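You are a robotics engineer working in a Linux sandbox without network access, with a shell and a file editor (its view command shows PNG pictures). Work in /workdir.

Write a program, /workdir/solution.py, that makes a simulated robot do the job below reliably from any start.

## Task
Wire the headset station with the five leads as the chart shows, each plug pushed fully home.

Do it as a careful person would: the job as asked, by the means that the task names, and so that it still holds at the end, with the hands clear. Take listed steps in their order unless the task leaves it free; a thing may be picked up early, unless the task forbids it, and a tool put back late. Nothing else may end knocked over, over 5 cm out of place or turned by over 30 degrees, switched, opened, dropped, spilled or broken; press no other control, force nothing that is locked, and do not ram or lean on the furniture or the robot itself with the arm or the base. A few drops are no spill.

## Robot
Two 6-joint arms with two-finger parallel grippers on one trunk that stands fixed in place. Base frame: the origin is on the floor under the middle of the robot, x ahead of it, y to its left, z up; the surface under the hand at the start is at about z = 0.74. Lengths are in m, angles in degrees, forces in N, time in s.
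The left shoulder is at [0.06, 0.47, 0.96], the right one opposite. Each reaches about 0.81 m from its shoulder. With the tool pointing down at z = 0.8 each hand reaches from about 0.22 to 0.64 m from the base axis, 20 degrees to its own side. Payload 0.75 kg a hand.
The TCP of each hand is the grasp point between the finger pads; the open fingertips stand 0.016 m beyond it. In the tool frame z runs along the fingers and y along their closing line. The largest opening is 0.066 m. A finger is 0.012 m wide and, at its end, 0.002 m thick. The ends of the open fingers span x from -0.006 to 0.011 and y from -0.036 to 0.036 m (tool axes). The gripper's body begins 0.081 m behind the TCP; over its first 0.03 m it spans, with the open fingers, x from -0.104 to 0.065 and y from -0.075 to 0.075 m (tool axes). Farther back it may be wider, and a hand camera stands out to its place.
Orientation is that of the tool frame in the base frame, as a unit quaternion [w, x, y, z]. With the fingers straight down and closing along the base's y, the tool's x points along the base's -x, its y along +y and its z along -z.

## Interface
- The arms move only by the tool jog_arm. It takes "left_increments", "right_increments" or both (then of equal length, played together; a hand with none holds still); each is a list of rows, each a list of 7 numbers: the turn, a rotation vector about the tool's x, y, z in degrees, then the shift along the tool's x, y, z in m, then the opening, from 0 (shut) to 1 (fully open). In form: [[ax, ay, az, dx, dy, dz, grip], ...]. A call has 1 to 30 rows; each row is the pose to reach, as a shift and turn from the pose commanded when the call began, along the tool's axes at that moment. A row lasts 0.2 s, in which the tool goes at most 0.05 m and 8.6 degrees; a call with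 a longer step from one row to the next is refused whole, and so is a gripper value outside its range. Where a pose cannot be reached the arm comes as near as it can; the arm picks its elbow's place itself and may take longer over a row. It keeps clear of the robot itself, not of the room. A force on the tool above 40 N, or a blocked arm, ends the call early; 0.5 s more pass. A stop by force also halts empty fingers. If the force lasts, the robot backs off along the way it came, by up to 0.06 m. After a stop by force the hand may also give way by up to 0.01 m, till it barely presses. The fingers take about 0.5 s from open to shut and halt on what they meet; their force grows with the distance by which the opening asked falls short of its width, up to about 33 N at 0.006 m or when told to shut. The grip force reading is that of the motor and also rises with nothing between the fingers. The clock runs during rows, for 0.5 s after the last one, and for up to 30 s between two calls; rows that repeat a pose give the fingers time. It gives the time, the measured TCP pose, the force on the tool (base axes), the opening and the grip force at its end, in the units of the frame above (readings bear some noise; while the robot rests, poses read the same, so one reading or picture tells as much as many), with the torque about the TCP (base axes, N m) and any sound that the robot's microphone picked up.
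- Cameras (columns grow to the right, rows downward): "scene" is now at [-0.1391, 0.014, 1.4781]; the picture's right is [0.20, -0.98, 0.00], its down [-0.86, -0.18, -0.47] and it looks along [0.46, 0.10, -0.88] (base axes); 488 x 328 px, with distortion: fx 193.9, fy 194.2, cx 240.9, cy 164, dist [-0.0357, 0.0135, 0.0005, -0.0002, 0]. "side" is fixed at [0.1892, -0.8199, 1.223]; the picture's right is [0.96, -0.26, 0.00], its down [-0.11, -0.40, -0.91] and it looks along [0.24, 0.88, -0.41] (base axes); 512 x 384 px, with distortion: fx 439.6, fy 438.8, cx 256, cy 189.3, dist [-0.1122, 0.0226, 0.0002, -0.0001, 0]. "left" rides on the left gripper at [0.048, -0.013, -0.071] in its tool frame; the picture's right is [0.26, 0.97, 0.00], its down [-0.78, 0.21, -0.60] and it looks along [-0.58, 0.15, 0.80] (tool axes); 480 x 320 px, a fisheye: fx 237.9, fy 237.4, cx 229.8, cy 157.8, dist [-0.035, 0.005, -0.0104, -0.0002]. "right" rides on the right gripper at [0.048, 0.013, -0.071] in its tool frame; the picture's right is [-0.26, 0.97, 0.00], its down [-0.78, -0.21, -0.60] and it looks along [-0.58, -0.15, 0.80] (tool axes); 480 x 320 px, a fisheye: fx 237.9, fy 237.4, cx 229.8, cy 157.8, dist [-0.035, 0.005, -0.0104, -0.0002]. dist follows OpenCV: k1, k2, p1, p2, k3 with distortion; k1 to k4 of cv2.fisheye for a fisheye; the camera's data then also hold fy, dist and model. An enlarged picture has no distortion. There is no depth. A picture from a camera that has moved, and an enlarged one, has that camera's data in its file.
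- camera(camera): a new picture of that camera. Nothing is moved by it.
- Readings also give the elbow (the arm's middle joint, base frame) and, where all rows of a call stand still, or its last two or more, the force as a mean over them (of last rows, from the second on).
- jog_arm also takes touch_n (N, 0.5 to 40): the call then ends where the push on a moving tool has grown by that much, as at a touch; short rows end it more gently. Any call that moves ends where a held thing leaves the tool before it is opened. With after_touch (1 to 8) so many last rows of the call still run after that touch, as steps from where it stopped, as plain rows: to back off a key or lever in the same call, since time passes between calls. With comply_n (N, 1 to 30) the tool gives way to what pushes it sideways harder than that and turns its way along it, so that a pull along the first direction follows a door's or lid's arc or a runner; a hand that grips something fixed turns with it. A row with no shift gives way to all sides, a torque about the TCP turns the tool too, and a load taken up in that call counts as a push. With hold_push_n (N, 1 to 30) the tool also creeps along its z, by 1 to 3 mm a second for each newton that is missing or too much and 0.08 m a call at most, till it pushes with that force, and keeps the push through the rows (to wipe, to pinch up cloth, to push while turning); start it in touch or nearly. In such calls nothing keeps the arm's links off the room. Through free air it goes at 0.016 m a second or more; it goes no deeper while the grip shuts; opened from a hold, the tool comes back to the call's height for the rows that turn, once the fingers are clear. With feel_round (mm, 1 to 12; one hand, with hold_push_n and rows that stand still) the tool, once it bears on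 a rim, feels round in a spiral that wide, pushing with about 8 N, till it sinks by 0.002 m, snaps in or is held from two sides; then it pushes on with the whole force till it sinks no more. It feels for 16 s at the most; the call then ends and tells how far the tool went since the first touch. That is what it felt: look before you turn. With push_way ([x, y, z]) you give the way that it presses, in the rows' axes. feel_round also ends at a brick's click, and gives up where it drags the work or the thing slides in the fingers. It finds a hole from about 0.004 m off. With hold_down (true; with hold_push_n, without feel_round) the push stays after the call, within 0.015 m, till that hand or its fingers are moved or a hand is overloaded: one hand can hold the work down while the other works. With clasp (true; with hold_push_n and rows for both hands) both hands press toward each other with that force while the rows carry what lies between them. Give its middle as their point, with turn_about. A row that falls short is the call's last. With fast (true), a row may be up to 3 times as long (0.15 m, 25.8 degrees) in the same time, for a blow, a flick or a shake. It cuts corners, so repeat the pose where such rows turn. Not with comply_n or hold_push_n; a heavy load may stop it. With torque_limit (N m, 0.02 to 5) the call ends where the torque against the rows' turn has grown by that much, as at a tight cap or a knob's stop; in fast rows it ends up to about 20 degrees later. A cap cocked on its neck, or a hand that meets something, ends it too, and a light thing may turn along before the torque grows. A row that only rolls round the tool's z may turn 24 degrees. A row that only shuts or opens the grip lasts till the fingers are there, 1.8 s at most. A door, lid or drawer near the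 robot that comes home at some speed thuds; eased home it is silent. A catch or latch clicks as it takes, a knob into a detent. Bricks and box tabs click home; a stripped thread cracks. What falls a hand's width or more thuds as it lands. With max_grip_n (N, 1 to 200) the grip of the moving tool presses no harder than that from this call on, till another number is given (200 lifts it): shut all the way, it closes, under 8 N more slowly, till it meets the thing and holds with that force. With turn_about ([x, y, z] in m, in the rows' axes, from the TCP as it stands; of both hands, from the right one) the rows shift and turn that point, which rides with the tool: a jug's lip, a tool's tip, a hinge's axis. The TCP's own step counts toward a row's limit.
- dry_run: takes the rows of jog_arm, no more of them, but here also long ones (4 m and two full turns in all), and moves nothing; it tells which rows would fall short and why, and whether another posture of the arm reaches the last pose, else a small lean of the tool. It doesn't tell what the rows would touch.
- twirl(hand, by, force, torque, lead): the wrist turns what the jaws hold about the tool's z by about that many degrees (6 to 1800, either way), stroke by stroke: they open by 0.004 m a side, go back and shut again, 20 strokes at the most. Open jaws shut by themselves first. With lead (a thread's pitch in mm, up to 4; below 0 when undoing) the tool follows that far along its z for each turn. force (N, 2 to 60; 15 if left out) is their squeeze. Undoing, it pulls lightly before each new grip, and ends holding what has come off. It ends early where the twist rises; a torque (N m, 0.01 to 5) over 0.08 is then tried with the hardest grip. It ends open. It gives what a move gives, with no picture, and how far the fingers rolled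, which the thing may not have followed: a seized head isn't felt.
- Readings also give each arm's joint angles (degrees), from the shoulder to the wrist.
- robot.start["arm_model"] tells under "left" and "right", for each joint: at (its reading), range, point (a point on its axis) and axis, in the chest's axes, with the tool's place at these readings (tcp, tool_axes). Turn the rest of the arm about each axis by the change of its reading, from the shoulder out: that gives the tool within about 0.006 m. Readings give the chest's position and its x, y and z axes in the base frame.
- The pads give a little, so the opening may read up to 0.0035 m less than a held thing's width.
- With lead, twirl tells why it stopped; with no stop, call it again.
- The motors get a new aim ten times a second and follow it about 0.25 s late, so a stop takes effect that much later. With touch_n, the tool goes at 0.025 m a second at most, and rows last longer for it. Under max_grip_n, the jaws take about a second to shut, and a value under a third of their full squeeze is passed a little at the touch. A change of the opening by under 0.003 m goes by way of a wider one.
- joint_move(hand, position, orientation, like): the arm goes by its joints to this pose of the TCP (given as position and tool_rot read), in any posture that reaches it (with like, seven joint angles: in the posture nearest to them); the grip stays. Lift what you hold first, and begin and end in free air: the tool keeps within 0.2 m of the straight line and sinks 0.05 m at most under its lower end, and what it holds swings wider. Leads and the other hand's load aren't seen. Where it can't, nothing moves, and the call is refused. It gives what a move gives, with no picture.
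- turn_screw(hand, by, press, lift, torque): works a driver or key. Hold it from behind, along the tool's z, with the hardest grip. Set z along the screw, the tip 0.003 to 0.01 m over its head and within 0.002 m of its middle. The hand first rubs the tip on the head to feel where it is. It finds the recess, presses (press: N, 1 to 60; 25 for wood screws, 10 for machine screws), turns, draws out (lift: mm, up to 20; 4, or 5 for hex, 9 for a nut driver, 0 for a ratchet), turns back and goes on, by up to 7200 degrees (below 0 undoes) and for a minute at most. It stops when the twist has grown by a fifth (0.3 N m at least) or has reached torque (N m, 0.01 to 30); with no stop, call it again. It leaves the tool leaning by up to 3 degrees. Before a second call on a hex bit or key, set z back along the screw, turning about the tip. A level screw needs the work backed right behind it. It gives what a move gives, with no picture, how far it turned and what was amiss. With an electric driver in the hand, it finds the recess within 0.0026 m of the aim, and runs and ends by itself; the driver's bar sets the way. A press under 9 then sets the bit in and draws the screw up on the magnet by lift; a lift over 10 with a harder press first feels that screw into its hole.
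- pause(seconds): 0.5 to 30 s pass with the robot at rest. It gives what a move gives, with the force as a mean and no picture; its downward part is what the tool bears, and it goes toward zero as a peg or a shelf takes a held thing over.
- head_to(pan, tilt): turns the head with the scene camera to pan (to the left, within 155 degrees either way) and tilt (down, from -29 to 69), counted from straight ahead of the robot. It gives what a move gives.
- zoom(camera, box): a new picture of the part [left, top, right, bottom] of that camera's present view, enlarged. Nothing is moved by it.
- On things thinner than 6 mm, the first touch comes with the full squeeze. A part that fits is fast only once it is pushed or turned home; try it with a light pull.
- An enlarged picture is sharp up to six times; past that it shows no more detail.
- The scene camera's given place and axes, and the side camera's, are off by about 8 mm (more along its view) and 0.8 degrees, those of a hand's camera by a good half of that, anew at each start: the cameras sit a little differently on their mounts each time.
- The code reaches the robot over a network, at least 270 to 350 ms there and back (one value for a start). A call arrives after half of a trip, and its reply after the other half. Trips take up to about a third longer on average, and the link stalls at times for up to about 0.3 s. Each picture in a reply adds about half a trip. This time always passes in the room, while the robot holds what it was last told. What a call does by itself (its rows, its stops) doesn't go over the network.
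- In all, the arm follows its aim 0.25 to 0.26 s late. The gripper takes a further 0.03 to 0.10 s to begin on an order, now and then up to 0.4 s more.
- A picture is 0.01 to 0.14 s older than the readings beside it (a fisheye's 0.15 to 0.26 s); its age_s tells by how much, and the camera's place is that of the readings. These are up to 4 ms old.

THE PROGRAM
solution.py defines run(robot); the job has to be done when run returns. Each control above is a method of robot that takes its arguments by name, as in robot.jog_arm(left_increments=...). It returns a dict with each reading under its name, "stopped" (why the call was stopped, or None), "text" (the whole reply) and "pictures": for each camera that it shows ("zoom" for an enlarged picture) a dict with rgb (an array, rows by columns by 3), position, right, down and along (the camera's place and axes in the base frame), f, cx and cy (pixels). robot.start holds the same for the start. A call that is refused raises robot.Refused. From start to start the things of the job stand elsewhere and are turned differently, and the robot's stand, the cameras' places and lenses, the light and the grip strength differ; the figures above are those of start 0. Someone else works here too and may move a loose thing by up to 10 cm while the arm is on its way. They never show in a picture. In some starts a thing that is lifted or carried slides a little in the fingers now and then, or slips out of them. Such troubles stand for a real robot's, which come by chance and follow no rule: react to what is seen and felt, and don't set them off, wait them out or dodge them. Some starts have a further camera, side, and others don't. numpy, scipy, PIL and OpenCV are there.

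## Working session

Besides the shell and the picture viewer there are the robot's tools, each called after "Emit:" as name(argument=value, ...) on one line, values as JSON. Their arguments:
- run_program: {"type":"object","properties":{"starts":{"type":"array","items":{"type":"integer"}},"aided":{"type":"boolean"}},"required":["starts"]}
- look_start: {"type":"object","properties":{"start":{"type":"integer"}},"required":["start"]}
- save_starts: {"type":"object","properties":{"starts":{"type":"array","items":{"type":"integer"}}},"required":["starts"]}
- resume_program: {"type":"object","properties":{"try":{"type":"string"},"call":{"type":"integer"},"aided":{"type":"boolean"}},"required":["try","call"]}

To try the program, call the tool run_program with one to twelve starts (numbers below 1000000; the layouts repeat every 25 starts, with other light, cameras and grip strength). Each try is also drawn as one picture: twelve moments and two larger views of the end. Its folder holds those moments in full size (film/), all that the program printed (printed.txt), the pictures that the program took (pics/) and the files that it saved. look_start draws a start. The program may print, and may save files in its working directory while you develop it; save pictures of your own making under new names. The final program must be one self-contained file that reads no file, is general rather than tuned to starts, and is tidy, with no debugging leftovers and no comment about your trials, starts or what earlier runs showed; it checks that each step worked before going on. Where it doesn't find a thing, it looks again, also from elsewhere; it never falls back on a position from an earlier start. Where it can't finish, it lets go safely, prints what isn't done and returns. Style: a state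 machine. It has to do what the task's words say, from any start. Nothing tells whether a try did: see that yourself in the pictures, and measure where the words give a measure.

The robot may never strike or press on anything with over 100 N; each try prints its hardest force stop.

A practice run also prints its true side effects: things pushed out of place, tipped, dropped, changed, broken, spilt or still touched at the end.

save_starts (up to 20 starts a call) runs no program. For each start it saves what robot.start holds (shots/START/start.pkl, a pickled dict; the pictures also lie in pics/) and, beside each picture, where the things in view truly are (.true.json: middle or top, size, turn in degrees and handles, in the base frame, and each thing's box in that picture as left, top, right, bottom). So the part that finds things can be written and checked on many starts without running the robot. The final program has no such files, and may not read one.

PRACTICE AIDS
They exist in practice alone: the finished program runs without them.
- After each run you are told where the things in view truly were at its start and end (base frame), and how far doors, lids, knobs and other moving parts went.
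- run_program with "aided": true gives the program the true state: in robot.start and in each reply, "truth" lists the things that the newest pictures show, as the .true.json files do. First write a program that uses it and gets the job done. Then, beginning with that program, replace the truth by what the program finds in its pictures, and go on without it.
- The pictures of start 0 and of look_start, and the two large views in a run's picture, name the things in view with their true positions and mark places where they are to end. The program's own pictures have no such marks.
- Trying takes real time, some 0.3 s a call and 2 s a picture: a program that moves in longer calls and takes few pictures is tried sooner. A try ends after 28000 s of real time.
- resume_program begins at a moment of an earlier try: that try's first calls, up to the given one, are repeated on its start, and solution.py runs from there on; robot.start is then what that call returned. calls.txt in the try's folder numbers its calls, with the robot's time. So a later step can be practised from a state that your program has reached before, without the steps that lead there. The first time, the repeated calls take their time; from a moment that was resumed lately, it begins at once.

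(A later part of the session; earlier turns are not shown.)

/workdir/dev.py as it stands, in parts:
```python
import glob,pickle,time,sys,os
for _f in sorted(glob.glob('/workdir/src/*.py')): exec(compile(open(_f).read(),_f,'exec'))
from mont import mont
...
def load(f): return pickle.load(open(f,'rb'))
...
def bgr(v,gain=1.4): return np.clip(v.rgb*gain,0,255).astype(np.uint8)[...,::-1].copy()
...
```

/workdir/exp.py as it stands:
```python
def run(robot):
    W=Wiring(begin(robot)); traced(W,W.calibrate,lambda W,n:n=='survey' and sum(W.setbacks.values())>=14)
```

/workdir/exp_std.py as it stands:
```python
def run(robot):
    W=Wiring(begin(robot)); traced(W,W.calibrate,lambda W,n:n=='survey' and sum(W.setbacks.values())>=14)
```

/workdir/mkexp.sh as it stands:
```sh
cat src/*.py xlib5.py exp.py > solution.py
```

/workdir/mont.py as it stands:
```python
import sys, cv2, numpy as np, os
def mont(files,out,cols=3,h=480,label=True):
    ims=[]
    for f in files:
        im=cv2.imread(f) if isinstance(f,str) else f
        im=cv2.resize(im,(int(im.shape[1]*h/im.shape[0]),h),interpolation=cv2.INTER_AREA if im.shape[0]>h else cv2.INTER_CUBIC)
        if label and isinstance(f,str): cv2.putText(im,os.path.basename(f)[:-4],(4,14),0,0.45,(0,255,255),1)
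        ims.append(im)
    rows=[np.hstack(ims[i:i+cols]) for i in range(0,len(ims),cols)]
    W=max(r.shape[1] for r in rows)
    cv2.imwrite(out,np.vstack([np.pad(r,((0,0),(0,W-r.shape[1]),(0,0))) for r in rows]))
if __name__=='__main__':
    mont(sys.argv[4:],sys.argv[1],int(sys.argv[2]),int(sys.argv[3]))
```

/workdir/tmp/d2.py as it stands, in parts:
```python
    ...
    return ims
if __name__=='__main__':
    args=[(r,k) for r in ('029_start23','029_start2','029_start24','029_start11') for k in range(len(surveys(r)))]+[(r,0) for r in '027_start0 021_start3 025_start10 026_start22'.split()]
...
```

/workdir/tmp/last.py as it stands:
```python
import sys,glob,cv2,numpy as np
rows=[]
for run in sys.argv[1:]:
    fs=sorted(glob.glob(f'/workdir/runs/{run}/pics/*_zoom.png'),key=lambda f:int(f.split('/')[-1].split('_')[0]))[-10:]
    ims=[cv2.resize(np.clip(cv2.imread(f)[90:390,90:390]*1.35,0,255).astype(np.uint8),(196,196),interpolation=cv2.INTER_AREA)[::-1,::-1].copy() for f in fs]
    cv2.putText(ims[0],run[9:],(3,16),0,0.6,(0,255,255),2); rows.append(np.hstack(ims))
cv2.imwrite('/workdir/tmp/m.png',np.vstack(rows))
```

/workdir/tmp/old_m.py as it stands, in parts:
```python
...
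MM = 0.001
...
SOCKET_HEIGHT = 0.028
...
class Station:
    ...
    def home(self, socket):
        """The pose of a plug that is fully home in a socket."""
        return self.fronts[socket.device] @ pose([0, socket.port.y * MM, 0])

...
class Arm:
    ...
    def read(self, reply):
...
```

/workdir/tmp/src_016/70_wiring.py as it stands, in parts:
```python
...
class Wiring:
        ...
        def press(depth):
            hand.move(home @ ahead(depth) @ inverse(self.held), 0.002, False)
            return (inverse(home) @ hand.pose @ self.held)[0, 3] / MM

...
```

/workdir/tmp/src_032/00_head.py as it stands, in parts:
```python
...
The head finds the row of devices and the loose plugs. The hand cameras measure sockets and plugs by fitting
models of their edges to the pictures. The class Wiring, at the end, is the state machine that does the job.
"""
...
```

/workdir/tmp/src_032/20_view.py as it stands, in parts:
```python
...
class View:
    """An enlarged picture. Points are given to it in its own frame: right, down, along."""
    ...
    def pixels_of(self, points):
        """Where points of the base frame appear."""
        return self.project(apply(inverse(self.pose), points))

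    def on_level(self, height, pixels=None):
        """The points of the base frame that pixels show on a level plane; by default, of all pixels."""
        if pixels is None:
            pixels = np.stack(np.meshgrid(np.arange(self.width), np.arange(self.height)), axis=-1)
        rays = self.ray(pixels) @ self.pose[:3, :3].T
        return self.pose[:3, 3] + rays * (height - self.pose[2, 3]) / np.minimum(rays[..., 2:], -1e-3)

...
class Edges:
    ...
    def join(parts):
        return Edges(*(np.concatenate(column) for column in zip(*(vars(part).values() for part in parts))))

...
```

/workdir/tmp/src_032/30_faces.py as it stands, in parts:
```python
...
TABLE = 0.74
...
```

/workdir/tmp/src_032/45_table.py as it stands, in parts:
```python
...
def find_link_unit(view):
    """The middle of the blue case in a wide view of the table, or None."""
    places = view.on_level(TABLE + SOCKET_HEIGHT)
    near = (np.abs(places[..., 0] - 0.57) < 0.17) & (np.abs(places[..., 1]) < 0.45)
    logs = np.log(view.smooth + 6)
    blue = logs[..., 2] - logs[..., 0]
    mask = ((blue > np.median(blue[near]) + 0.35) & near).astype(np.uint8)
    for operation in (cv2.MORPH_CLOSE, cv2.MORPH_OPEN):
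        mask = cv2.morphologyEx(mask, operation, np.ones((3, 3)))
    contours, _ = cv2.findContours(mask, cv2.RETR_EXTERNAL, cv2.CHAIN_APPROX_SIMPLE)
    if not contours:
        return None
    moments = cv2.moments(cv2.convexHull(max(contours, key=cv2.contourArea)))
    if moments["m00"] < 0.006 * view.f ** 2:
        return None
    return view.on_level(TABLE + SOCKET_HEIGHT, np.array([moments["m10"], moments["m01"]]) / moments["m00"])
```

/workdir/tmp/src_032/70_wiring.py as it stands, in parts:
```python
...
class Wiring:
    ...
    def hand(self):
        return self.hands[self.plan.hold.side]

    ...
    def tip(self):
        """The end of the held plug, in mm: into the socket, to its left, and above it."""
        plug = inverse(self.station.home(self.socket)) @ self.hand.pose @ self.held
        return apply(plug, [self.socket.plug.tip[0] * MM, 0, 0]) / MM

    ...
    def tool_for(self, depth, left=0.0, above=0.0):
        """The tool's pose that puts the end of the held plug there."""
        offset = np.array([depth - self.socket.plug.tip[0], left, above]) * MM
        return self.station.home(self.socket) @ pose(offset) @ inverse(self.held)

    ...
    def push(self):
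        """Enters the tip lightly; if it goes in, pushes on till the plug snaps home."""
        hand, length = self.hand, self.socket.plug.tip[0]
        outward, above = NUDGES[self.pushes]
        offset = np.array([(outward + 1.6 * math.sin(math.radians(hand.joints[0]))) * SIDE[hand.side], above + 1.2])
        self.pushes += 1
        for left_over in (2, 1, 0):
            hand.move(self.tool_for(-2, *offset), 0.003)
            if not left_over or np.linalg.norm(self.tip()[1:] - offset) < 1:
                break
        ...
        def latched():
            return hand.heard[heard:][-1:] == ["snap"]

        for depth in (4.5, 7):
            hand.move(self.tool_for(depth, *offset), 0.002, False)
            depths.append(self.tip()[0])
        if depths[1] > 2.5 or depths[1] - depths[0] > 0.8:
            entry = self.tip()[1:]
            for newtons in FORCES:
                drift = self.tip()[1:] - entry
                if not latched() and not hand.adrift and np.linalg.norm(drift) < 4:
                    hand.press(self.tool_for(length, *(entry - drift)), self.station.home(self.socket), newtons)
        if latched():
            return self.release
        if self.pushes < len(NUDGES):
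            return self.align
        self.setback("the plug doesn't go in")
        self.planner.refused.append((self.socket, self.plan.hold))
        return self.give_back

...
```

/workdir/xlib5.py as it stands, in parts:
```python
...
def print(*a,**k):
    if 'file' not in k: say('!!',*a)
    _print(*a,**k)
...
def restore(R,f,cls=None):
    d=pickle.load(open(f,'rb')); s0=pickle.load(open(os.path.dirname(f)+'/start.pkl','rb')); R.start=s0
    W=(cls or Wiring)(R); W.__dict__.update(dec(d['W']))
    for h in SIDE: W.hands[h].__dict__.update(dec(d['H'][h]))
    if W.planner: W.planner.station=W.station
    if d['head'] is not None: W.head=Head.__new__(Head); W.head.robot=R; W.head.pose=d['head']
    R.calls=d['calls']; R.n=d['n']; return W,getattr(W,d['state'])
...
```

```bash
cd /workdir; cat runs/032_start111/pics/572_zoom.json | head -c 600; echo; cat > tmp/top2.py <<'E'
# top-down surveys of an unlogged run
import sys,json; sys.path.insert(0,'/workdir')
from dev import *
def views(run):
    out=[]
    for f in sorted(glob.glob(f'/workdir/runs/{run}/pics/*_zoom.png'),key=lambda f:int(f.split('/')[-1].split('_')[0])):
        d=json.load(open(f[:-4]+'.json')); d['rgb']=cv2.imread(f)[...,::-1]; out.append((f.split('/')[-1].split('_')[0],d))
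    return out
def top(pair,k,yr,xr=(0.2,0.56)):
    xs=np.arange(xr[1],xr[0],-1/k); ys=np.arange(yr[1],yr[0],-1/k); P=np.stack([*np.meshgrid(xs,ys,indexing='ij'),np.full((len(xs),len(ys)),TABLE+0.003)],-1)
    out=np.zeros(P.shape,np.uint8); best=np.full(P.shape[:2],1e9)
    for v in pair:
        px=v.pixels_of(P); d=np.abs(px[...,0]-v.width/2)
        im=cv2.remap(bgr(v,1.2),px[...,0].astype(np.float32),px[...,1].astype(np.float32),cv2.INTER_CUBIC); m=d<best; out[m]=im[m]; best[m]=d[m]
    return out
if __name__=='__main__':
    S=[(n,View(d)) for n,d in views(sys.argv[1]) if d['rgb'].shape[0]<400][1:]
    a,b=map(int,sys.argv[2:4]); yr=tuple(map(float,sys.argv[4:6])); k=490/(yr[1]-yr[0]); ims=[]
    for (n,u),(_,v) in list(zip(S[::2],S[1::2]))[a:b]:
        im=top((u,v),k,yr); cv2.putText(im,n,(4,16),0,0.6,(0,255,255),2); ims.append(im)
    while len(ims)%4: ims.append(0*ims[0])
    cv2.imwrite('/workdir/tmp/m.png',np.vstack([np.hstack(ims[i:i+4]) for i in range(0,len(ims),4)]))
E
python3 tmp/top2.py 032_start111 0 24 -0.5 0.4
```

```text
{"position": [0.4135, 0.2973, 0.8538], "right": [-0.2552, 0.9634, -0.0831], "down": [0.5496, 0.2152, 0.8073], "along": [0.7955, 0.1603, -0.5843], "f": 473.1, "cx": 297.1, "cy": 218.5, "age_s": 0.19}
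```

View /workdir/tmp/m.png

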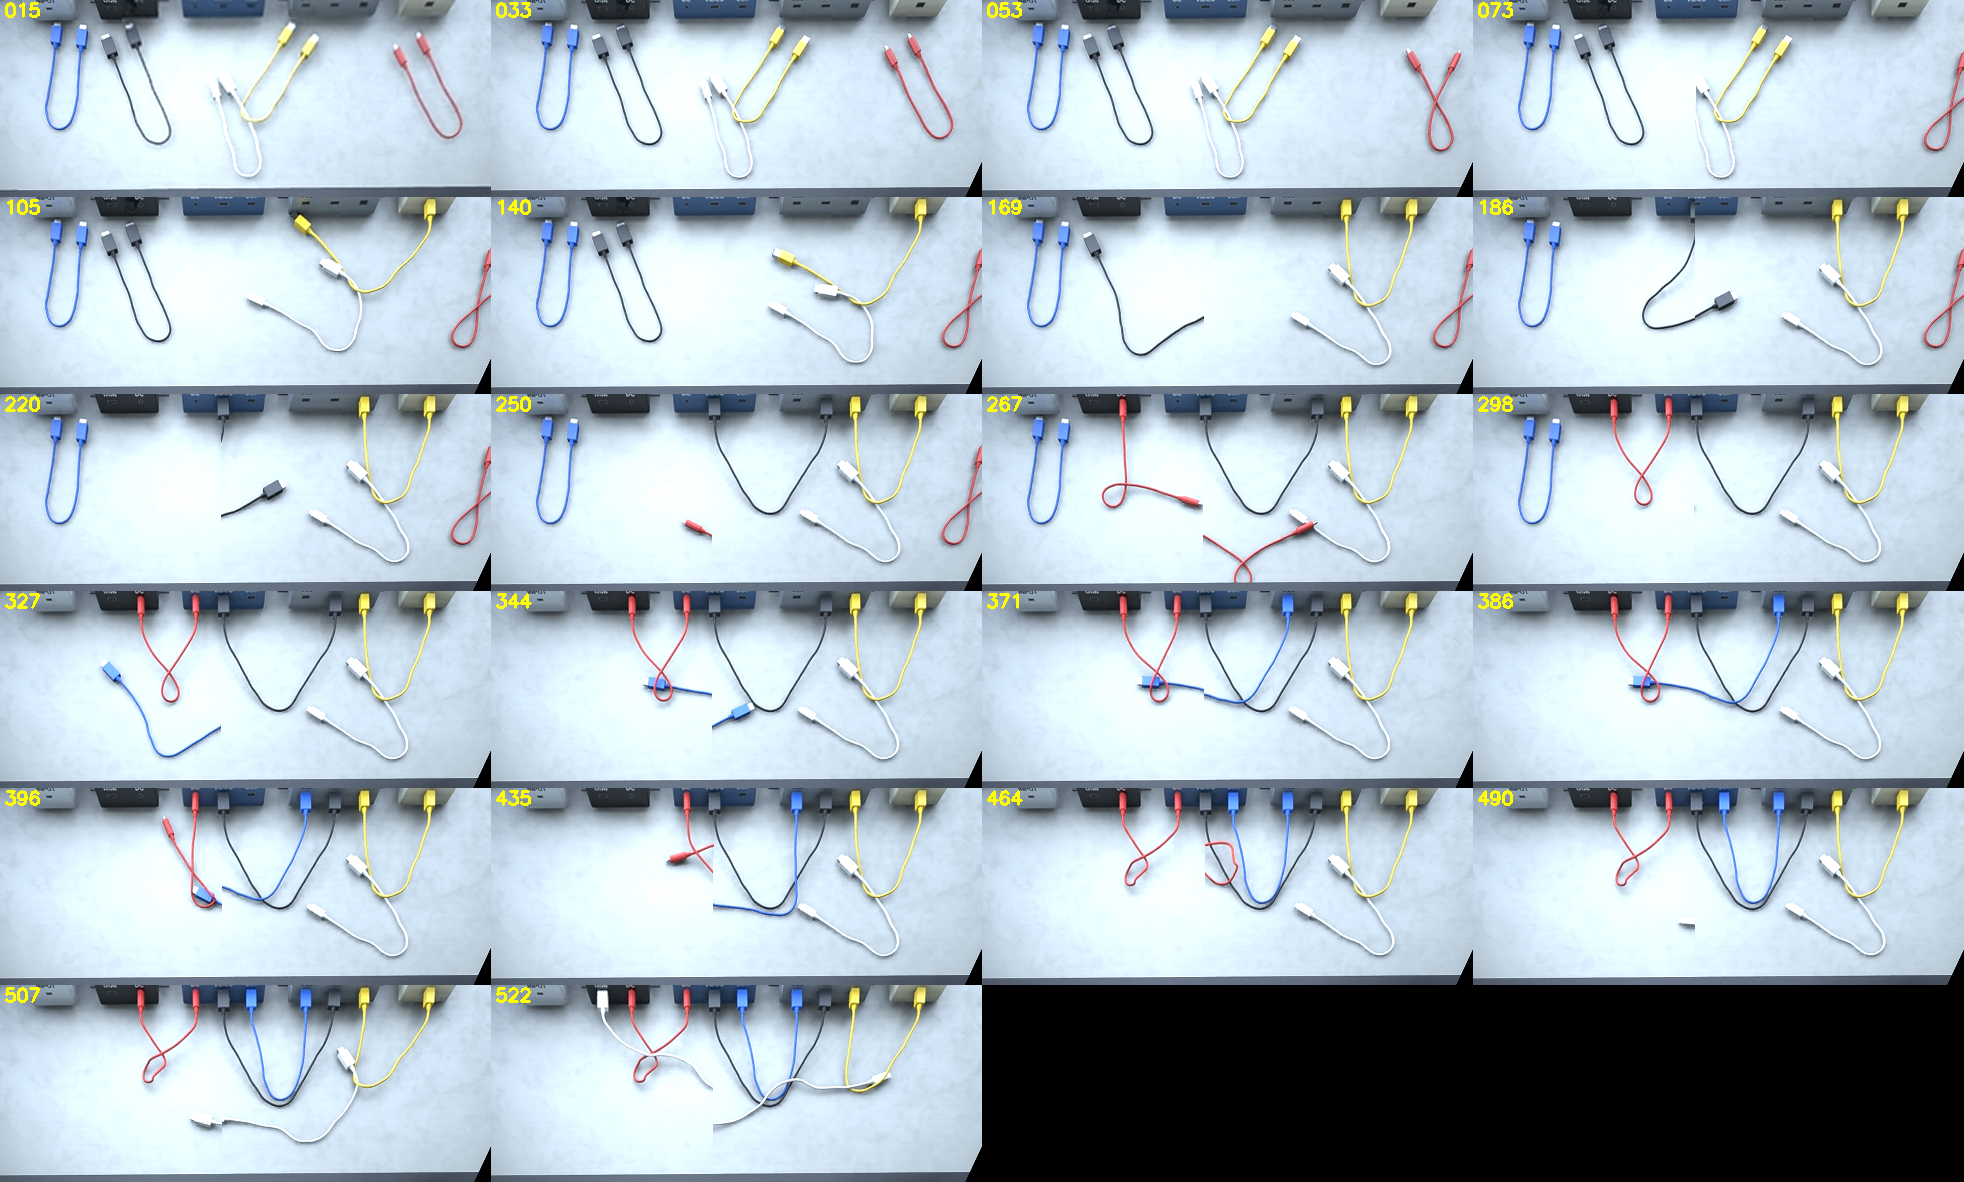

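```bash
cd /workdir; python3 - <<'E'
import sys; sys.path.insert(0,'/workdir/tmp')
from top2 import *
ims=[]
for s in range(100,112):
    V=[(n,d) for n,d in views(f'032_start{s}')[:9] if d['rgb'].shape[0]<400]
    print(s,[(n,None if (m:=find_link_unit(View(d))) is None else m.round(3).tolist()) for n,d in V if d['f']<500], [n for n,d in views(f'032_start{s}')[:12]])
    if s in(111,104): ims+=[np.ascontiguousarray(d['rgb'][...,::-1]) for n,d in V[:3]]
mont(ims,'/workdir/tmp/m.png',2,600)
E
```

```text
100 [('013', [0.603, -0.03, 0.768])] ['004', '009', '013', '016', '018', '021', '025', '028', '031', '032', '035', '037']
101 [('013', [0.593, 0.149, 0.768])] ['003', '009', '013', '016', '018', '021', '025', '027', '030', '031', '034', '036']
102 [('013', [0.584, -0.053, 0.768])] ['004', '009', '013', '016', '018', '021', '025', '028', '031', '033', '036', '038']
103 [('014', [0.532, 0.094, 0.768])] ['004', '010', '014', '017', '019', '022', '026', '028', '031', '032', '035', '037']
104 [('013', [0.537, 0.038, 0.768])] ['004', '009', '013', '016', '018', '021', '025', '028', '030', '031', '035', '037']
105 [('013', [0.522, 0.037, 0.768])] ['004', '009', '013', '016', '018', '021', '025', '027', '030', '031', '034', '036']
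106 [('014', [0.593, 0.088, 0.768])] ['004', '010', '014', '017', '019', '022', '026', '028', '031', '032', '035', '037']
107 [('014', [0.572, -0.045, 0.768])] ['004', '010', '014', '017', '019', '022', '026', '028', '031', '032', '035', '037']
108 [('013', [0.584, 0.047, 0.768])] ['004', '009', '013', '016', '018', '021', '025', '027', '030', '031', '034', '036']
109 [('013', [0.538, 0.027, 0.768])] ['004', '009', '013', '016', '018', '021', '025', '027', '030', '031', '034', '036']
110 [('014', [0.59, 0.003, 0.768])] ['004', '010', '014', '017', '019', '022', '026', '028', '031', '032', '035', '037']
111 [('013', None), ('015', [0.545, -0.008, 0.768])] ['004', '009', '013', '015', '018', '020', '023', '027', '029', '032', '033', '036']
```

View /workdir/tmp/m.png

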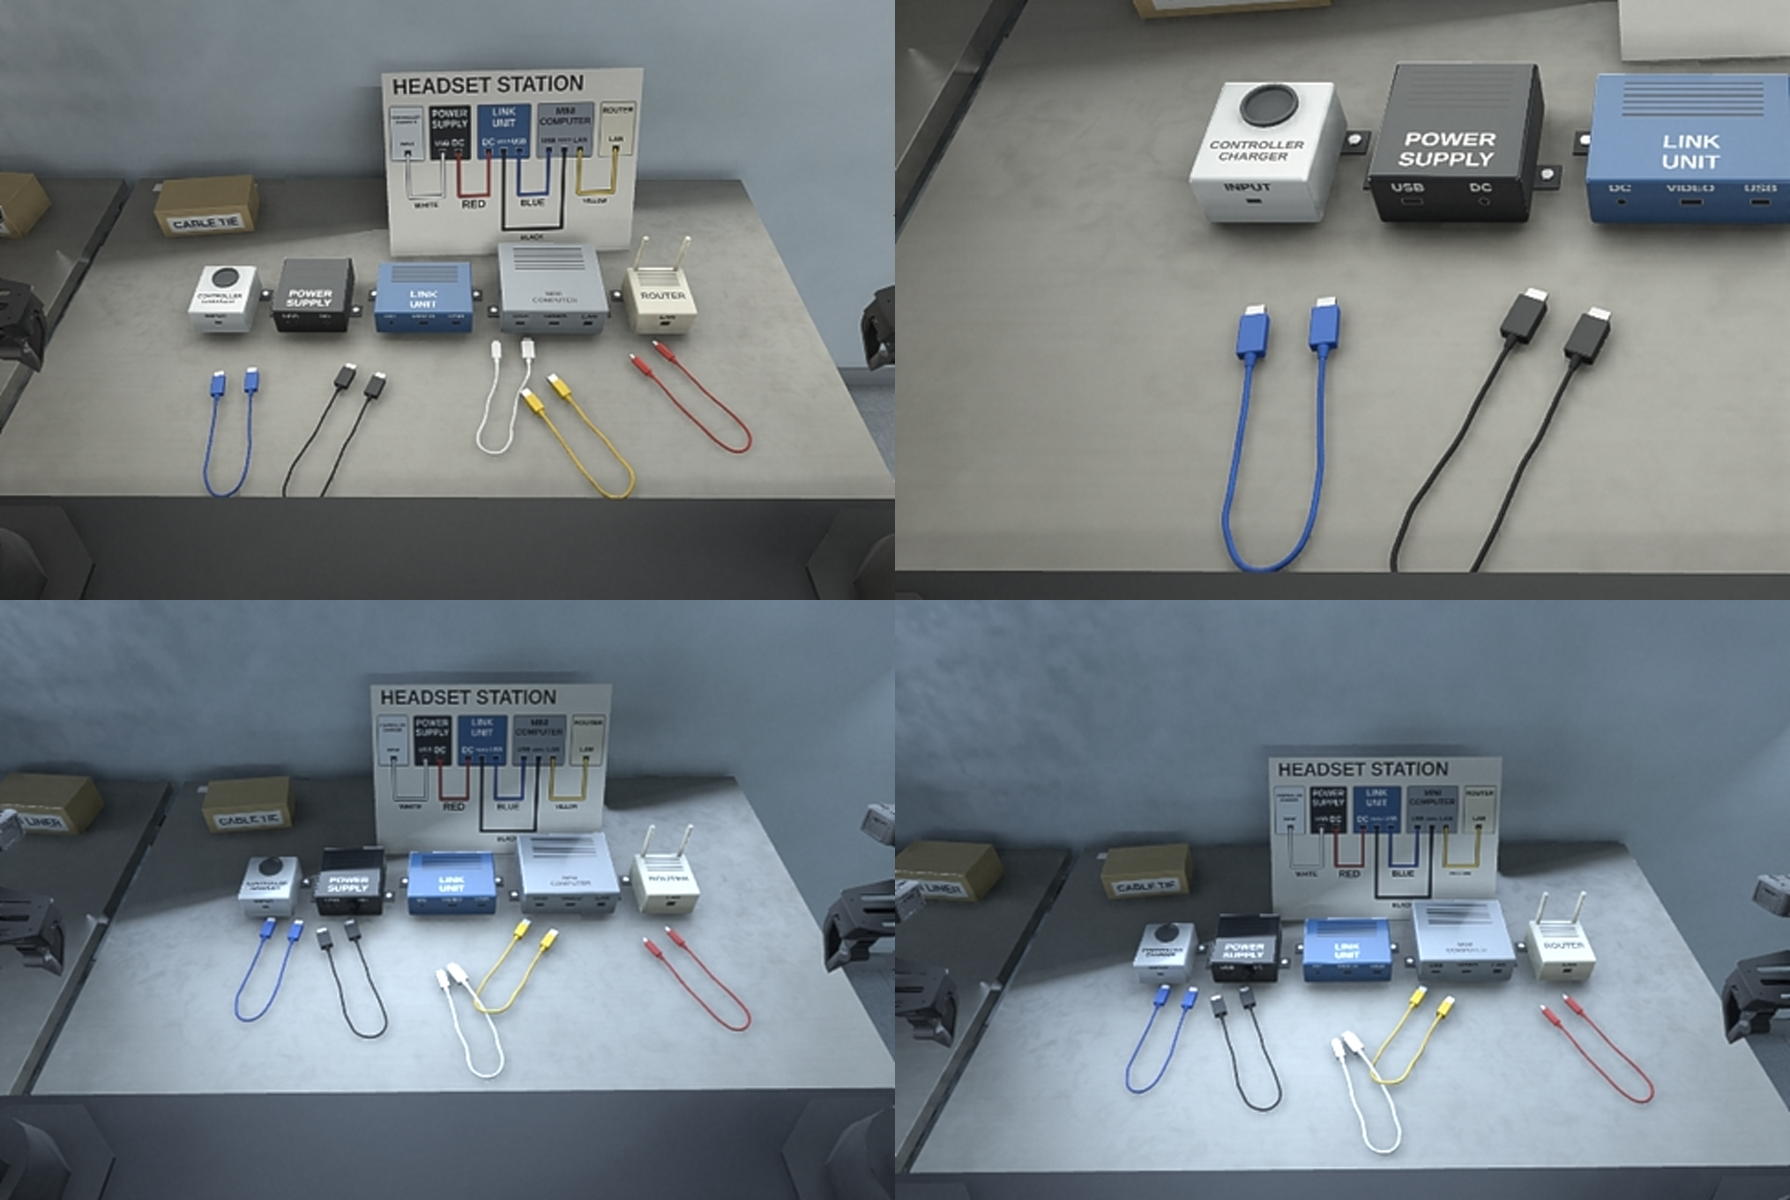

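Emit:
save_starts(starts=[1000,1001,1002,1003,1004,1005,1006,1007,1008,1009,1010,1011,1012,1013,1014,1015,1016,1017,1018,1019])

```text
shots/1000: start.pkl, pics/000_scene.true.json, pics/000_right.true.json, pics/000_left.true.json, pics/000_side.true.json
shots/1001: start.pkl, pics/000_scene.true.json, pics/000_right.true.json, pics/000_left.true.json, pics/000_side.true.json
shots/1002: start.pkl, pics/000_scene.true.json, pics/000_right.true.json, pics/000_left.true.json, pics/000_side.true.json
shots/1003: start.pkl, pics/000_scene.true.json, pics/000_right.true.json, pics/000_left.true.json, pics/000_side.true.json
shots/1004: start.pkl, pics/000_scene.true.json, pics/000_right.true.json, pics/000_left.true.json, pics/000_side.true.json
shots/1005: start.pkl, pics/000_scene.true.json, pics/000_right.true.json, pics/000_left.true.json, pics/000_side.true.json
shots/1006: start.pkl, pics/000_scene.true.json, pics/000_right.true.json, pics/000_left.true.json, pics/000_side.true.json
shots/1007: start.pkl, pics/000_scene.true.json, pics/000_right.true.json, pics/000_left.true.json, pics/000_side.true.json
shots/1008: start.pkl, pics/000_scene.true.json, pics/000_right.true.json, pics/000_left.true.json, pics/000_side.true.json
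shots/1009: start.pkl, pics/000_scene.true.json, pics/000_right.true.json, pics/000_left.true.json, pics/000_side.true.json
shots/1010: start.pkl, pics/000_scene.true.json, pics/000_right.true.json, pics/000_left.true.json, pics/000_side.true.json
shots/1011: start.pkl, pics/000_scene.true.json, pics/000_right.true.json, pics/000_left.true.json, pics/000_side.true.json
shots/1012: start.pkl, pics/000_scene.true.json, pics/000_right.true.json, pics/000_left.true.json, pics/000_side.true.json
shots/1013: start.pkl, pics/000_scene.true.json, pics/000_right.true.json, pics/000_left.true.json, pics/000_side.true.json
shots/1014: start.pkl, pics/000_scene.true.json, pics/000_right.true.json, pics/000_left.true.json, pics/000_side.true.json
shots/1015: start.pkl, pics/000_scene.true.json, pics/000_right.true.json, pics/000_left.true.json, pics/000_side.true.json
shots/1016: start.pkl, pics/000_scene.true.json, pics/000_right.true.json, pics/000_left.true.json, pics/000_side.true.json
shots/1017: start.pkl, pics/000_scene.true.json, pics/000_right.true.json, pics/000_left.true.json, pics/000_side.true.json
shots/1018: start.pkl, pics/000_scene.true.json, pics/000_right.true.json, pics/000_left.true.json, pics/000_side.true.json
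shots/1019: start.pkl, pics/000_scene.true.json, pics/000_right.true.json, pics/000_left.true.json, pics/000_side.true.json
```

```bash
cd /workdir; ls shots | wc -l; du -sh shots
```

```text
45
128M	shots
```

Emit:
save_starts(starts=[1020,1021,1022,1023,1024,1025,1026,1027,1028,1029,1030,1031,1032,1033,1034,1035,1036,1037,1038,1039])

```text
shots/1020: start.pkl, pics/000_scene.true.json, pics/000_right.true.json, pics/000_left.true.json, pics/000_side.true.json
shots/1021: start.pkl, pics/000_scene.true.json, pics/000_right.true.json, pics/000_left.true.json, pics/000_side.true.json
shots/1022: start.pkl, pics/000_scene.true.json, pics/000_right.true.json, pics/000_left.true.json, pics/000_side.true.json
shots/1023: start.pkl, pics/000_scene.true.json, pics/000_right.true.json, pics/000_left.true.json, pics/000_side.true.json
shots/1024: start.pkl, pics/000_scene.true.json, pics/000_right.true.json, pics/000_left.true.json, pics/000_side.true.json
shots/1025: start.pkl, pics/000_scene.true.json, pics/000_right.true.json, pics/000_left.true.json, pics/000_side.true.json
shots/1026: start.pkl, pics/000_scene.true.json, pics/000_right.true.json, pics/000_left.true.json, pics/000_side.true.json
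shots/1027: start.pkl, pics/000_scene.true.json, pics/000_right.true.json, pics/000_left.true.json, pics/000_side.true.json
shots/1028: start.pkl, pics/000_scene.true.json, pics/000_right.true.json, pics/000_left.true.json, pics/000_side.true.json
shots/1029: start.pkl, pics/000_scene.true.json, pics/000_right.true.json, pics/000_left.true.json, pics/000_side.true.json
shots/1030: start.pkl, pics/000_scene.true.json, pics/000_right.true.json, pics/000_left.true.json, pics/000_side.true.json
shots/1031: start.pkl, pics/000_scene.true.json, pics/000_right.true.json, pics/000_left.true.json, pics/000_side.true.json
shots/1032: start.pkl, pics/000_scene.true.json, pics/000_right.true.json, pics/000_left.true.json, pics/000_side.true.json
shots/1033: start.pkl, pics/000_scene.true.json, pics/000_right.true.json, pics/000_left.true.json, pics/000_side.true.json
shots/1034: start.pkl, pics/000_scene.true.json, pics/000_right.true.json, pics/000_left.true.json, pics/000_side.true.json
shots/1035: start.pkl, pics/000_scene.true.json, pics/000_right.true.json, pics/000_left.true.json, pics/000_side.true.json
shots/1036: start.pkl, pics/000_scene.true.json, pics/000_right.true.json, pics/000_left.true.json, pics/000_side.true.json
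shots/1037: start.pkl, pics/000_scene.true.json, pics/000_right.true.json, pics/000_left.true.json, pics/000_side.true.json
shots/1038: start.pkl, pics/000_scene.true.json, pics/000_right.true.json, pics/000_left.true.json, pics/000_side.true.json
shots/1039: start.pkl, pics/000_scene.true.json, pics/000_right.true.json, pics/000_left.true.json, pics/000_side.true.json
```

Emit:
save_starts(starts=[1048,1049,1052,1061,1073,1074,1077,1086,1098,1099,1102,1111,1123,1124,1127,1136,1148,1149,1152,1161])

```text
shots/1048: start.pkl, pics/000_scene.true.json, pics/000_right.true.json, pics/000_left.true.json, pics/000_side.true.json
shots/1049: start.pkl, pics/000_scene.true.json, pics/000_right.true.json, pics/000_left.true.json, pics/000_side.true.json
shots/1052: start.pkl, pics/000_scene.true.json, pics/000_right.true.json, pics/000_left.true.json, pics/000_side.true.json
shots/1061: start.pkl, pics/000_scene.true.json, pics/000_right.true.json, pics/000_left.true.json, pics/000_side.true.json
shots/1073: start.pkl, pics/000_scene.true.json, pics/000_right.true.json, pics/000_left.true.json, pics/000_side.true.json
shots/1074: start.pkl, pics/000_scene.true.json, pics/000_right.true.json, pics/000_left.true.json, pics/000_side.true.json
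shots/1077: start.pkl, pics/000_scene.true.json, pics/000_right.true.json, pics/000_left.true.json, pics/000_side.true.json
shots/1086: start.pkl, pics/000_scene.true.json, pics/000_right.true.json, pics/000_left.true.json, pics/000_side.true.json
shots/1098: start.pkl, pics/000_scene.true.json, pics/000_right.true.json, pics/000_left.true.json, pics/000_side.true.json
shots/1099: start.pkl, pics/000_scene.true.json, pics/000_right.true.json, pics/000_left.true.json, pics/000_side.true.json
shots/1102: start.pkl, pics/000_scene.true.json, pics/000_right.true.json, pics/000_left.true.json, pics/000_side.true.json
shots/1111: start.pkl, pics/000_scene.true.json, pics/000_right.true.json, pics/000_left.true.json, pics/000_side.true.json
shots/1123: start.pkl, pics/000_scene.true.json, pics/000_right.true.json, pics/000_left.true.json, pics/000_side.true.json
shots/1124: start.pkl, pics/000_scene.true.json, pics/000_right.true.json, pics/000_left.true.json, pics/000_side.true.json
shots/1127: start.pkl, pics/000_scene.true.json, pics/000_right.true.json, pics/000_left.true.json, pics/000_side.true.json
shots/1136: start.pkl, pics/000_scene.true.json, pics/000_right.true.json, pics/000_left.true.json, pics/000_side.true.json
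shots/1148: start.pkl, pics/000_scene.true.json, pics/000_right.true.json, pics/000_left.true.json, pics/000_side.true.json
shots/1149: start.pkl, pics/000_scene.true.json, pics/000_right.true.json, pics/000_left.true.json, pics/000_side.true.json
shots/1152: start.pkl, pics/000_scene.true.json, pics/000_right.true.json, pics/000_left.true.json, pics/000_side.true.json
shots/1161: start.pkl, pics/000_scene.true.json, pics/000_right.true.json, pics/000_left.true.json, pics/000_side.true.json
```

```bash
cd /workdir; cat > tmp/lights.py <<'E'
import sys,json; sys.path.insert(0,'/workdir')
from dev import *
R=[]
for d in glob.glob('/workdir/shots/*'):
    n=int(d.split('/')[-1]); p=load(d+'/start.pkl')['pictures']['scene']; v=View(p); P=v.on_level(TABLE)
    m=(P[...,0]>0.28)&(P[...,0]<0.45)&(np.abs(P[...,1])<0.4); g=cv2.medianBlur(np.asarray(p['rgb']),9).astype(float)
    hi=np.percentile(g[m].mean(1),92); col=np.median(g[m][g[m].mean(1)>np.percentile(g[m].mean(1),60)],axis=0)
    u,w=v.pixels_of(np.array([0.45,0,TABLE])).astype(int); im=np.asarray(p['rgb'])[max(w-60,0):w+60,u-110:u+110,::-1].copy()
    R.append((hi,np.log(col[2]/col[0]),n,im))
R.sort(key=lambda r:-r[0]); print(' '.join(f'{n}:{h:.0f}/{c:.2f}' for h,c,n,_ in R))
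S=R[:16]+R[-4:]+sorted(R,key=lambda r:r[1])[:2]+sorted(R,key=lambda r:r[1])[-2:]
ims=[]
for h,c,n,im in S:
    im=cv2.resize(im,(480,262),interpolation=cv2.INTER_CUBIC); cv2.putText(im,f'{n} L{n%25} {h:.0f}',(4,18),0,0.7,(0,255,255),2); ims.append(im)
cv2.imwrite('/workdir/tmp/m.png',np.vstack([np.hstack(ims[i:i+4]) for i in range(0,24,4)]))
E
python3 tmp/lights.py
```

```text
1017:186/0.03 17:169/-0.04 11:165/0.08 1006:165/0.11 1074:162/0.02 22:161/-0.05 1086:154/0.03 1073:152/0.09 1111:152/0.05 21:151/0.05 1039:150/0.08 1030:148/-0.08 1148:147/0.08 8:146/-0.11 1000:146/0.05 1123:146/0.04 10:145/0.03 1161:144/-0.09 1031:143/0.10 1015:143/0.07 1028:140/0.05 1036:139/0.01 1048:136/0.04 1124:136/0.01 1011:135/0.12 9:135/-0.08 1098:133/-0.07 6:132/-0.02 1025:132/-0.05 1:132/0.02 1013:132/0.01 1005:131/-0.03 1008:131/-0.02 1127:130/0.10 1034:130/0.17 1037:130/-0.04 20:129/-0.11 16:127/0.01 1003:127/0.02 2:126/-0.07 1002:126/-0.07 1038:126/0.01 1033:125/0.02 1010:125/0.01 1152:124/-0.02 18:124/-0.09 12:124/0.02 14:123/-0.05 1018:123/-0.08 1014:123/-0.07 13:122/0.03 1149:122/0.02 7:122/0.03 1026:121/0.08 1077:121/-0.03 1016:120/-0.01 1004:120/0.07 23:120/-0.09 1024:119/0.03 1007:116/-0.08 1102:115/0.06 1012:115/-0.05 19:115/-0.05 1021:115/0.05 1136:114/0.01 1019:113/-0.05 1049:113/-0.10 1099:112/0.06 1023:111/-0.15 1009:111/0.03 1052:111/-0.06 4:108/0.05 1027:108/-0.10 1001:107/0.03 1020:105/0.11 15:105/0.02 5:101/0.10 1061:99/-0.03 24:97/-0.07 0:96/-0.02 1035:94/-0.08 1032:92/0.04 3:91/0.06 1022:85/-0.15 1029:79/-0.14
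```

View /workdir/tmp/m.png

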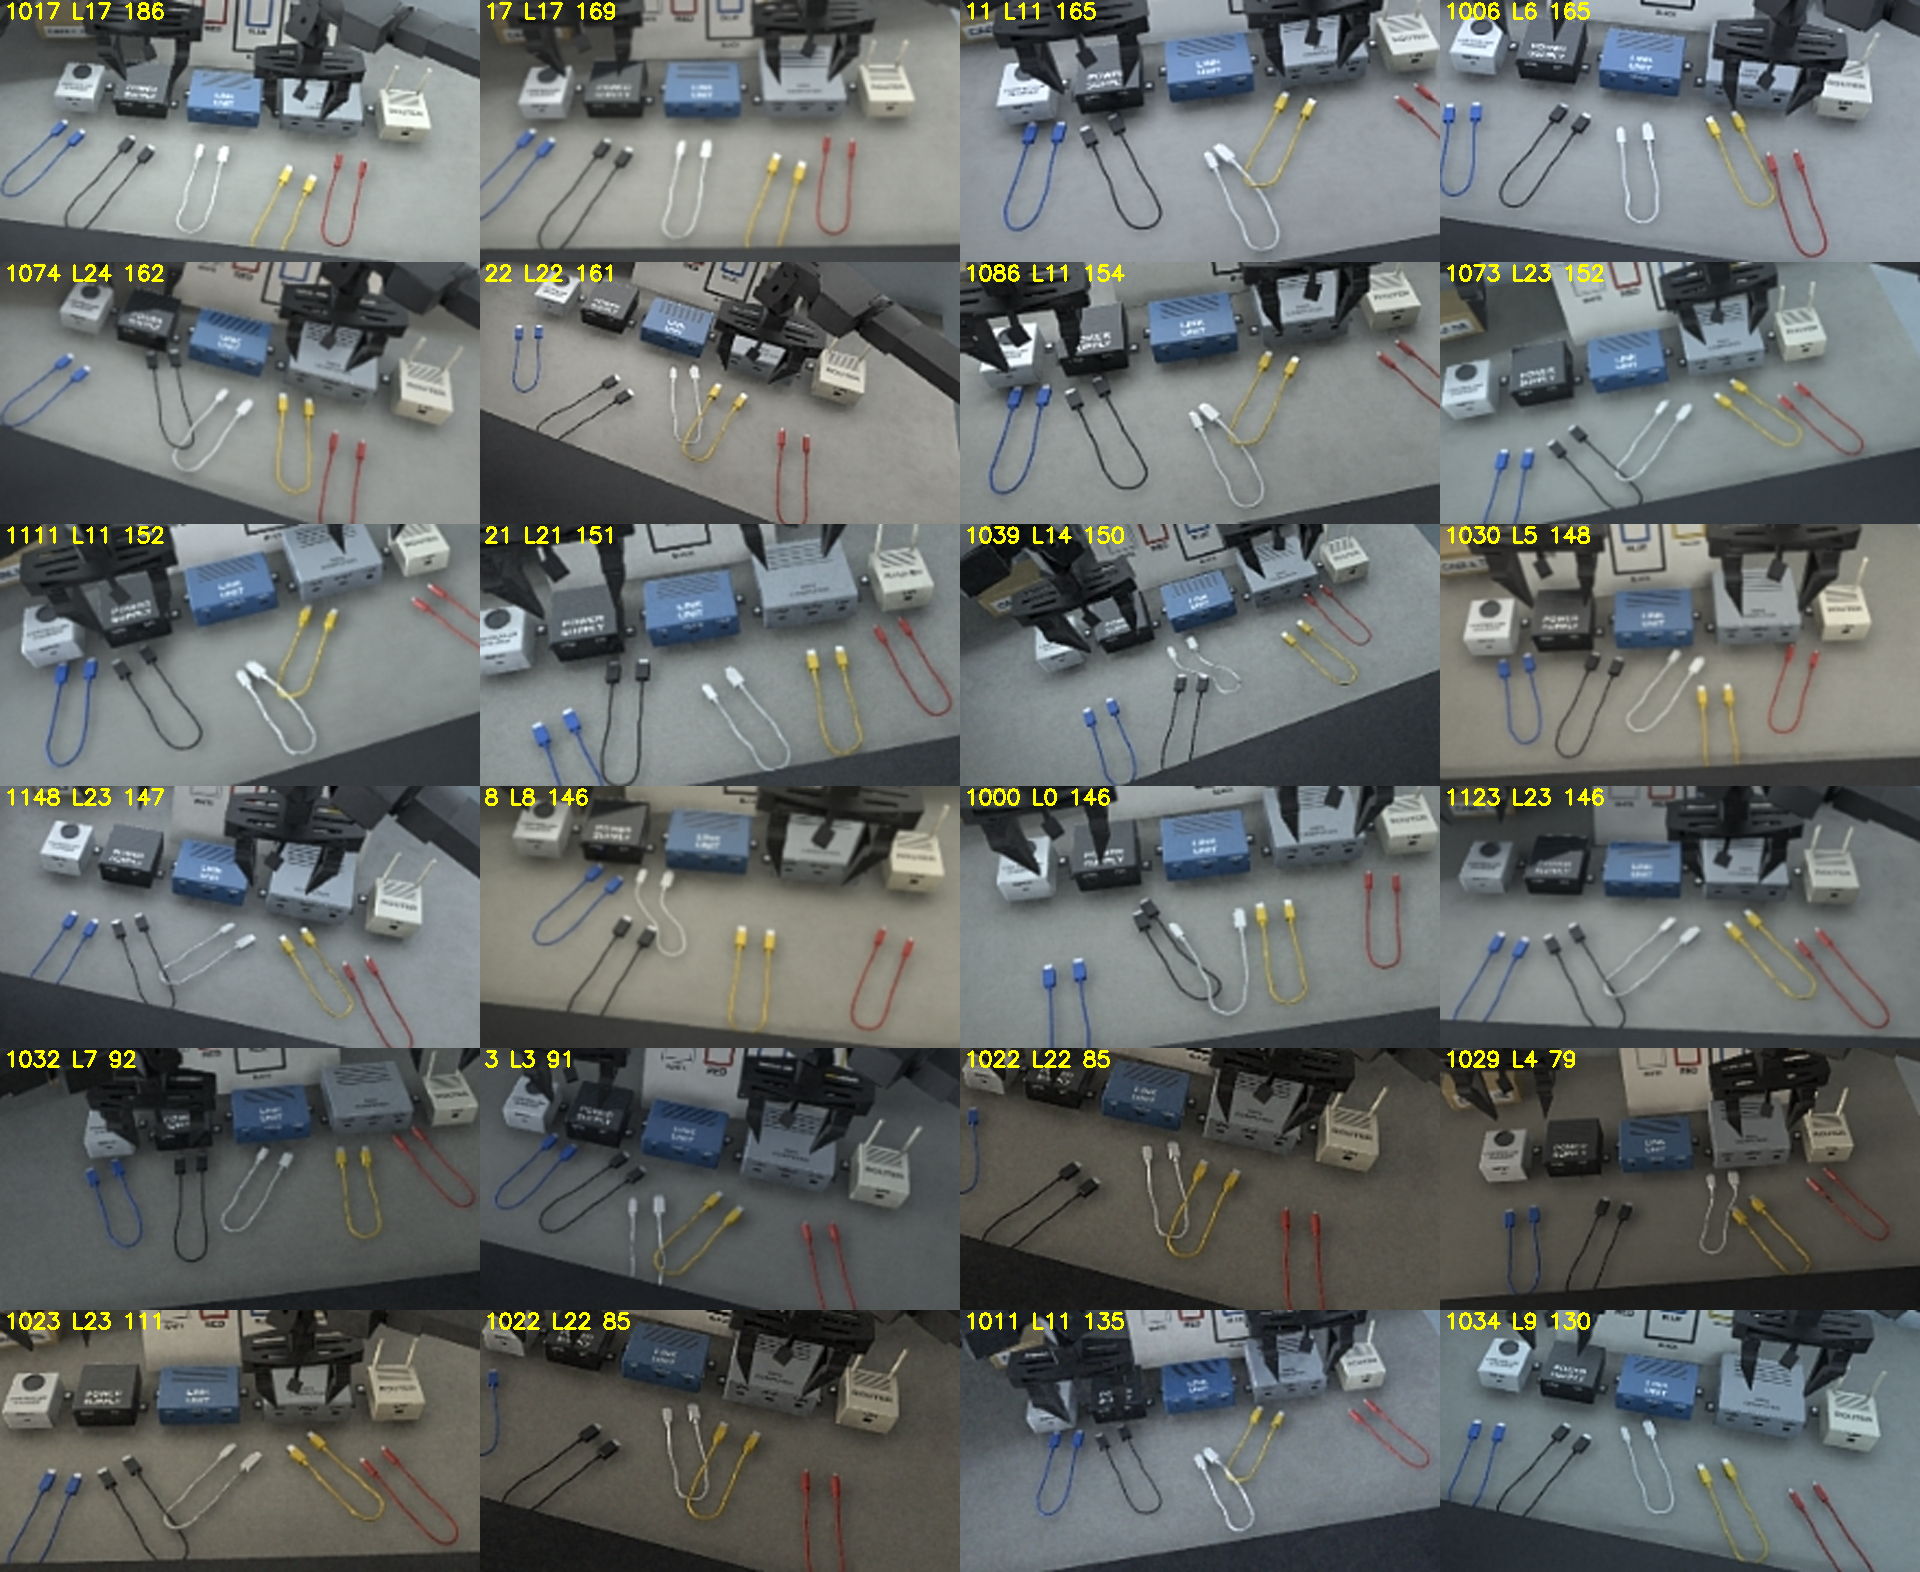

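```bash
cd /workdir; python3 - <<'E'
p='src/45_table.py'; s=open(p).read()
a='''    blue = logs[..., 2] - logs[..., 0]
    mask = ((blue > np.median(blue[near]) + 0.35) & near).astype(np.uint8)
'''
b='''    blue = logs[..., 2] - logs[..., 0]
    blue = (blue - np.median(blue[near])) * near
    mask = (blue > np.clip(0.45 * cv2.GaussianBlur(blue, (0, 0), 0.02 * view.f).max(), 0.12, 0.35)).astype(np.uint8)
'''
assert a in s; open(p,'w').write(s.replace(a,b))
p='src/70_wiring.py'; s=open(p).read()
a='''                drift = self.tip()[1:] - entry
                if not latched() and not hand.adrift and np.linalg.norm(drift) < 4:
                    hand.press(self.tool_for(length, *(entry - drift)), self.station.home(self.socket), newtons)
'''
b='''                drift, snapped = self.tip()[1:] - entry, latched()
                if hand.adrift or np.linalg.norm(drift) >= 4:
                    break
                hand.press(self.tool_for(length, *(entry - drift)), self.station.home(self.socket), newtons)
                if snapped:
                    break
'''
assert a in s; s=s.replace(a,b)
a='"""Enters the tip lightly; if it goes in, pushes on till the plug snaps home."""'
b='"""Enters the tip lightly; if it goes in, pushes on till the plug snaps, and then once more against its stop."""'
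assert a in s; s=s.replace(a,b)
open(p,'w').write(s)
E
cat > tmp/evlink.py <<'E'
import sys,json; sys.path.insert(0,'/workdir/tmp')
from top2 import *
import old_m
out=[]
for r in sorted(glob.glob('/workdir/runs/02[1-9]_*')+glob.glob('/workdir/runs/03*')):
    for f in sorted(glob.glob(r+'/pics/0[01]*_zoom.json')):
        d=json.load(open(f))
        if d['f']>400 or d['position'][2]<1.2: continue
        d['rgb']=cv2.imread(f[:-5]+'.png')[...,::-1]; v=View(d); a=old_m.find_link_unit(v); b=find_link_unit(v)
        places=v.on_level(TABLE+SOCKET_HEIGHT); near=(np.abs(places[...,0]-0.57)<0.17)&(np.abs(places[...,1])<0.45); L=np.log(v.smooth+6); bl=L[...,2]-L[...,0]; bl=(bl-np.median(bl[near]))*near
        out.append('%s %.2f %s'%(r.split('start')[1],cv2.GaussianBlur(bl,(0,0),0.02*v.f).max(),(a,b) if a is None or b is None else ((b-a)[:2]/MM).round().astype(int).tolist()))
print(' | '.join(out))
E
python3 tmp/evlink.py
```

```text
0 0.62 [1, -1] | 3 0.52 [1, 0] | 5 0.51 [0, 0] | 7 0.48 [1, 1] | 10 0.49 [1, -1] | 12 0.48 [2, -1] | 13 0.50 [1, 1] | 15 0.56 [0, 0] | 4 0.53 [0, 0] | 8 0.47 [1, 0] | 16 0.51 [-2, -1] | 17 0.47 [2, 0] | 19 0.53 [0, -1] | 22 0.46 [3, 1] | 0 0.62 [1, -1] | 24 0.53 [0, 0] | 4 0.53 [1, 0] | 48 0.54 [1, 0] | 7 0.48 [1, 0] | 26 0.57 [-1, 1] | 24 0.53 [-2, -1] | 24 0.53 [0, 0] | 27 0.55 [0, 0] | 48 0.54 [1, 0] | 27 0.54 [0, -1] | 36 0.51 [2, 0] | 52 0.51 [0, -1] | 77 0.53 [1, 0] | 100 0.47 [1, 0] | 101 0.51 [1, 0] | 102 0.53 [-1, 1] | 104 0.46 [2, 0] | 106 0.63 [-1, 0] | 107 0.47 [2, 0] | 108 0.50 [0, 0] | 109 0.48 [2, 0] | 110 0.60 [1, -1] | 111 0.36 (None, array([ 0.58, -0.01,  0.77])) | 111 0.37 [34, -1]
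```

```bash
cd /workdir; sed -i "s/d\['f'\]>400/d['f']>520/" tmp/evlink.py; python3 tmp/evlink.py | tr '|' '\n' | awk '{print $3,$4}' | sort | uniq -c | sort -rn | tr '\n' ';'; cp exp_std.py exp.py; sh mkexp.sh; python3 -c "import solution"
```

```text
     21 [1, 0];     10 [0, 0];      7 [2, 0];      7 [1, -1];      5 [1, 1];      3 [0, -1];      2 [-2, -1];      2 [-1, 1];      2 [-1, 0];      1 [34, -1];      1 [3, 1];      1 [2, -1];      1 (None, array([;
```

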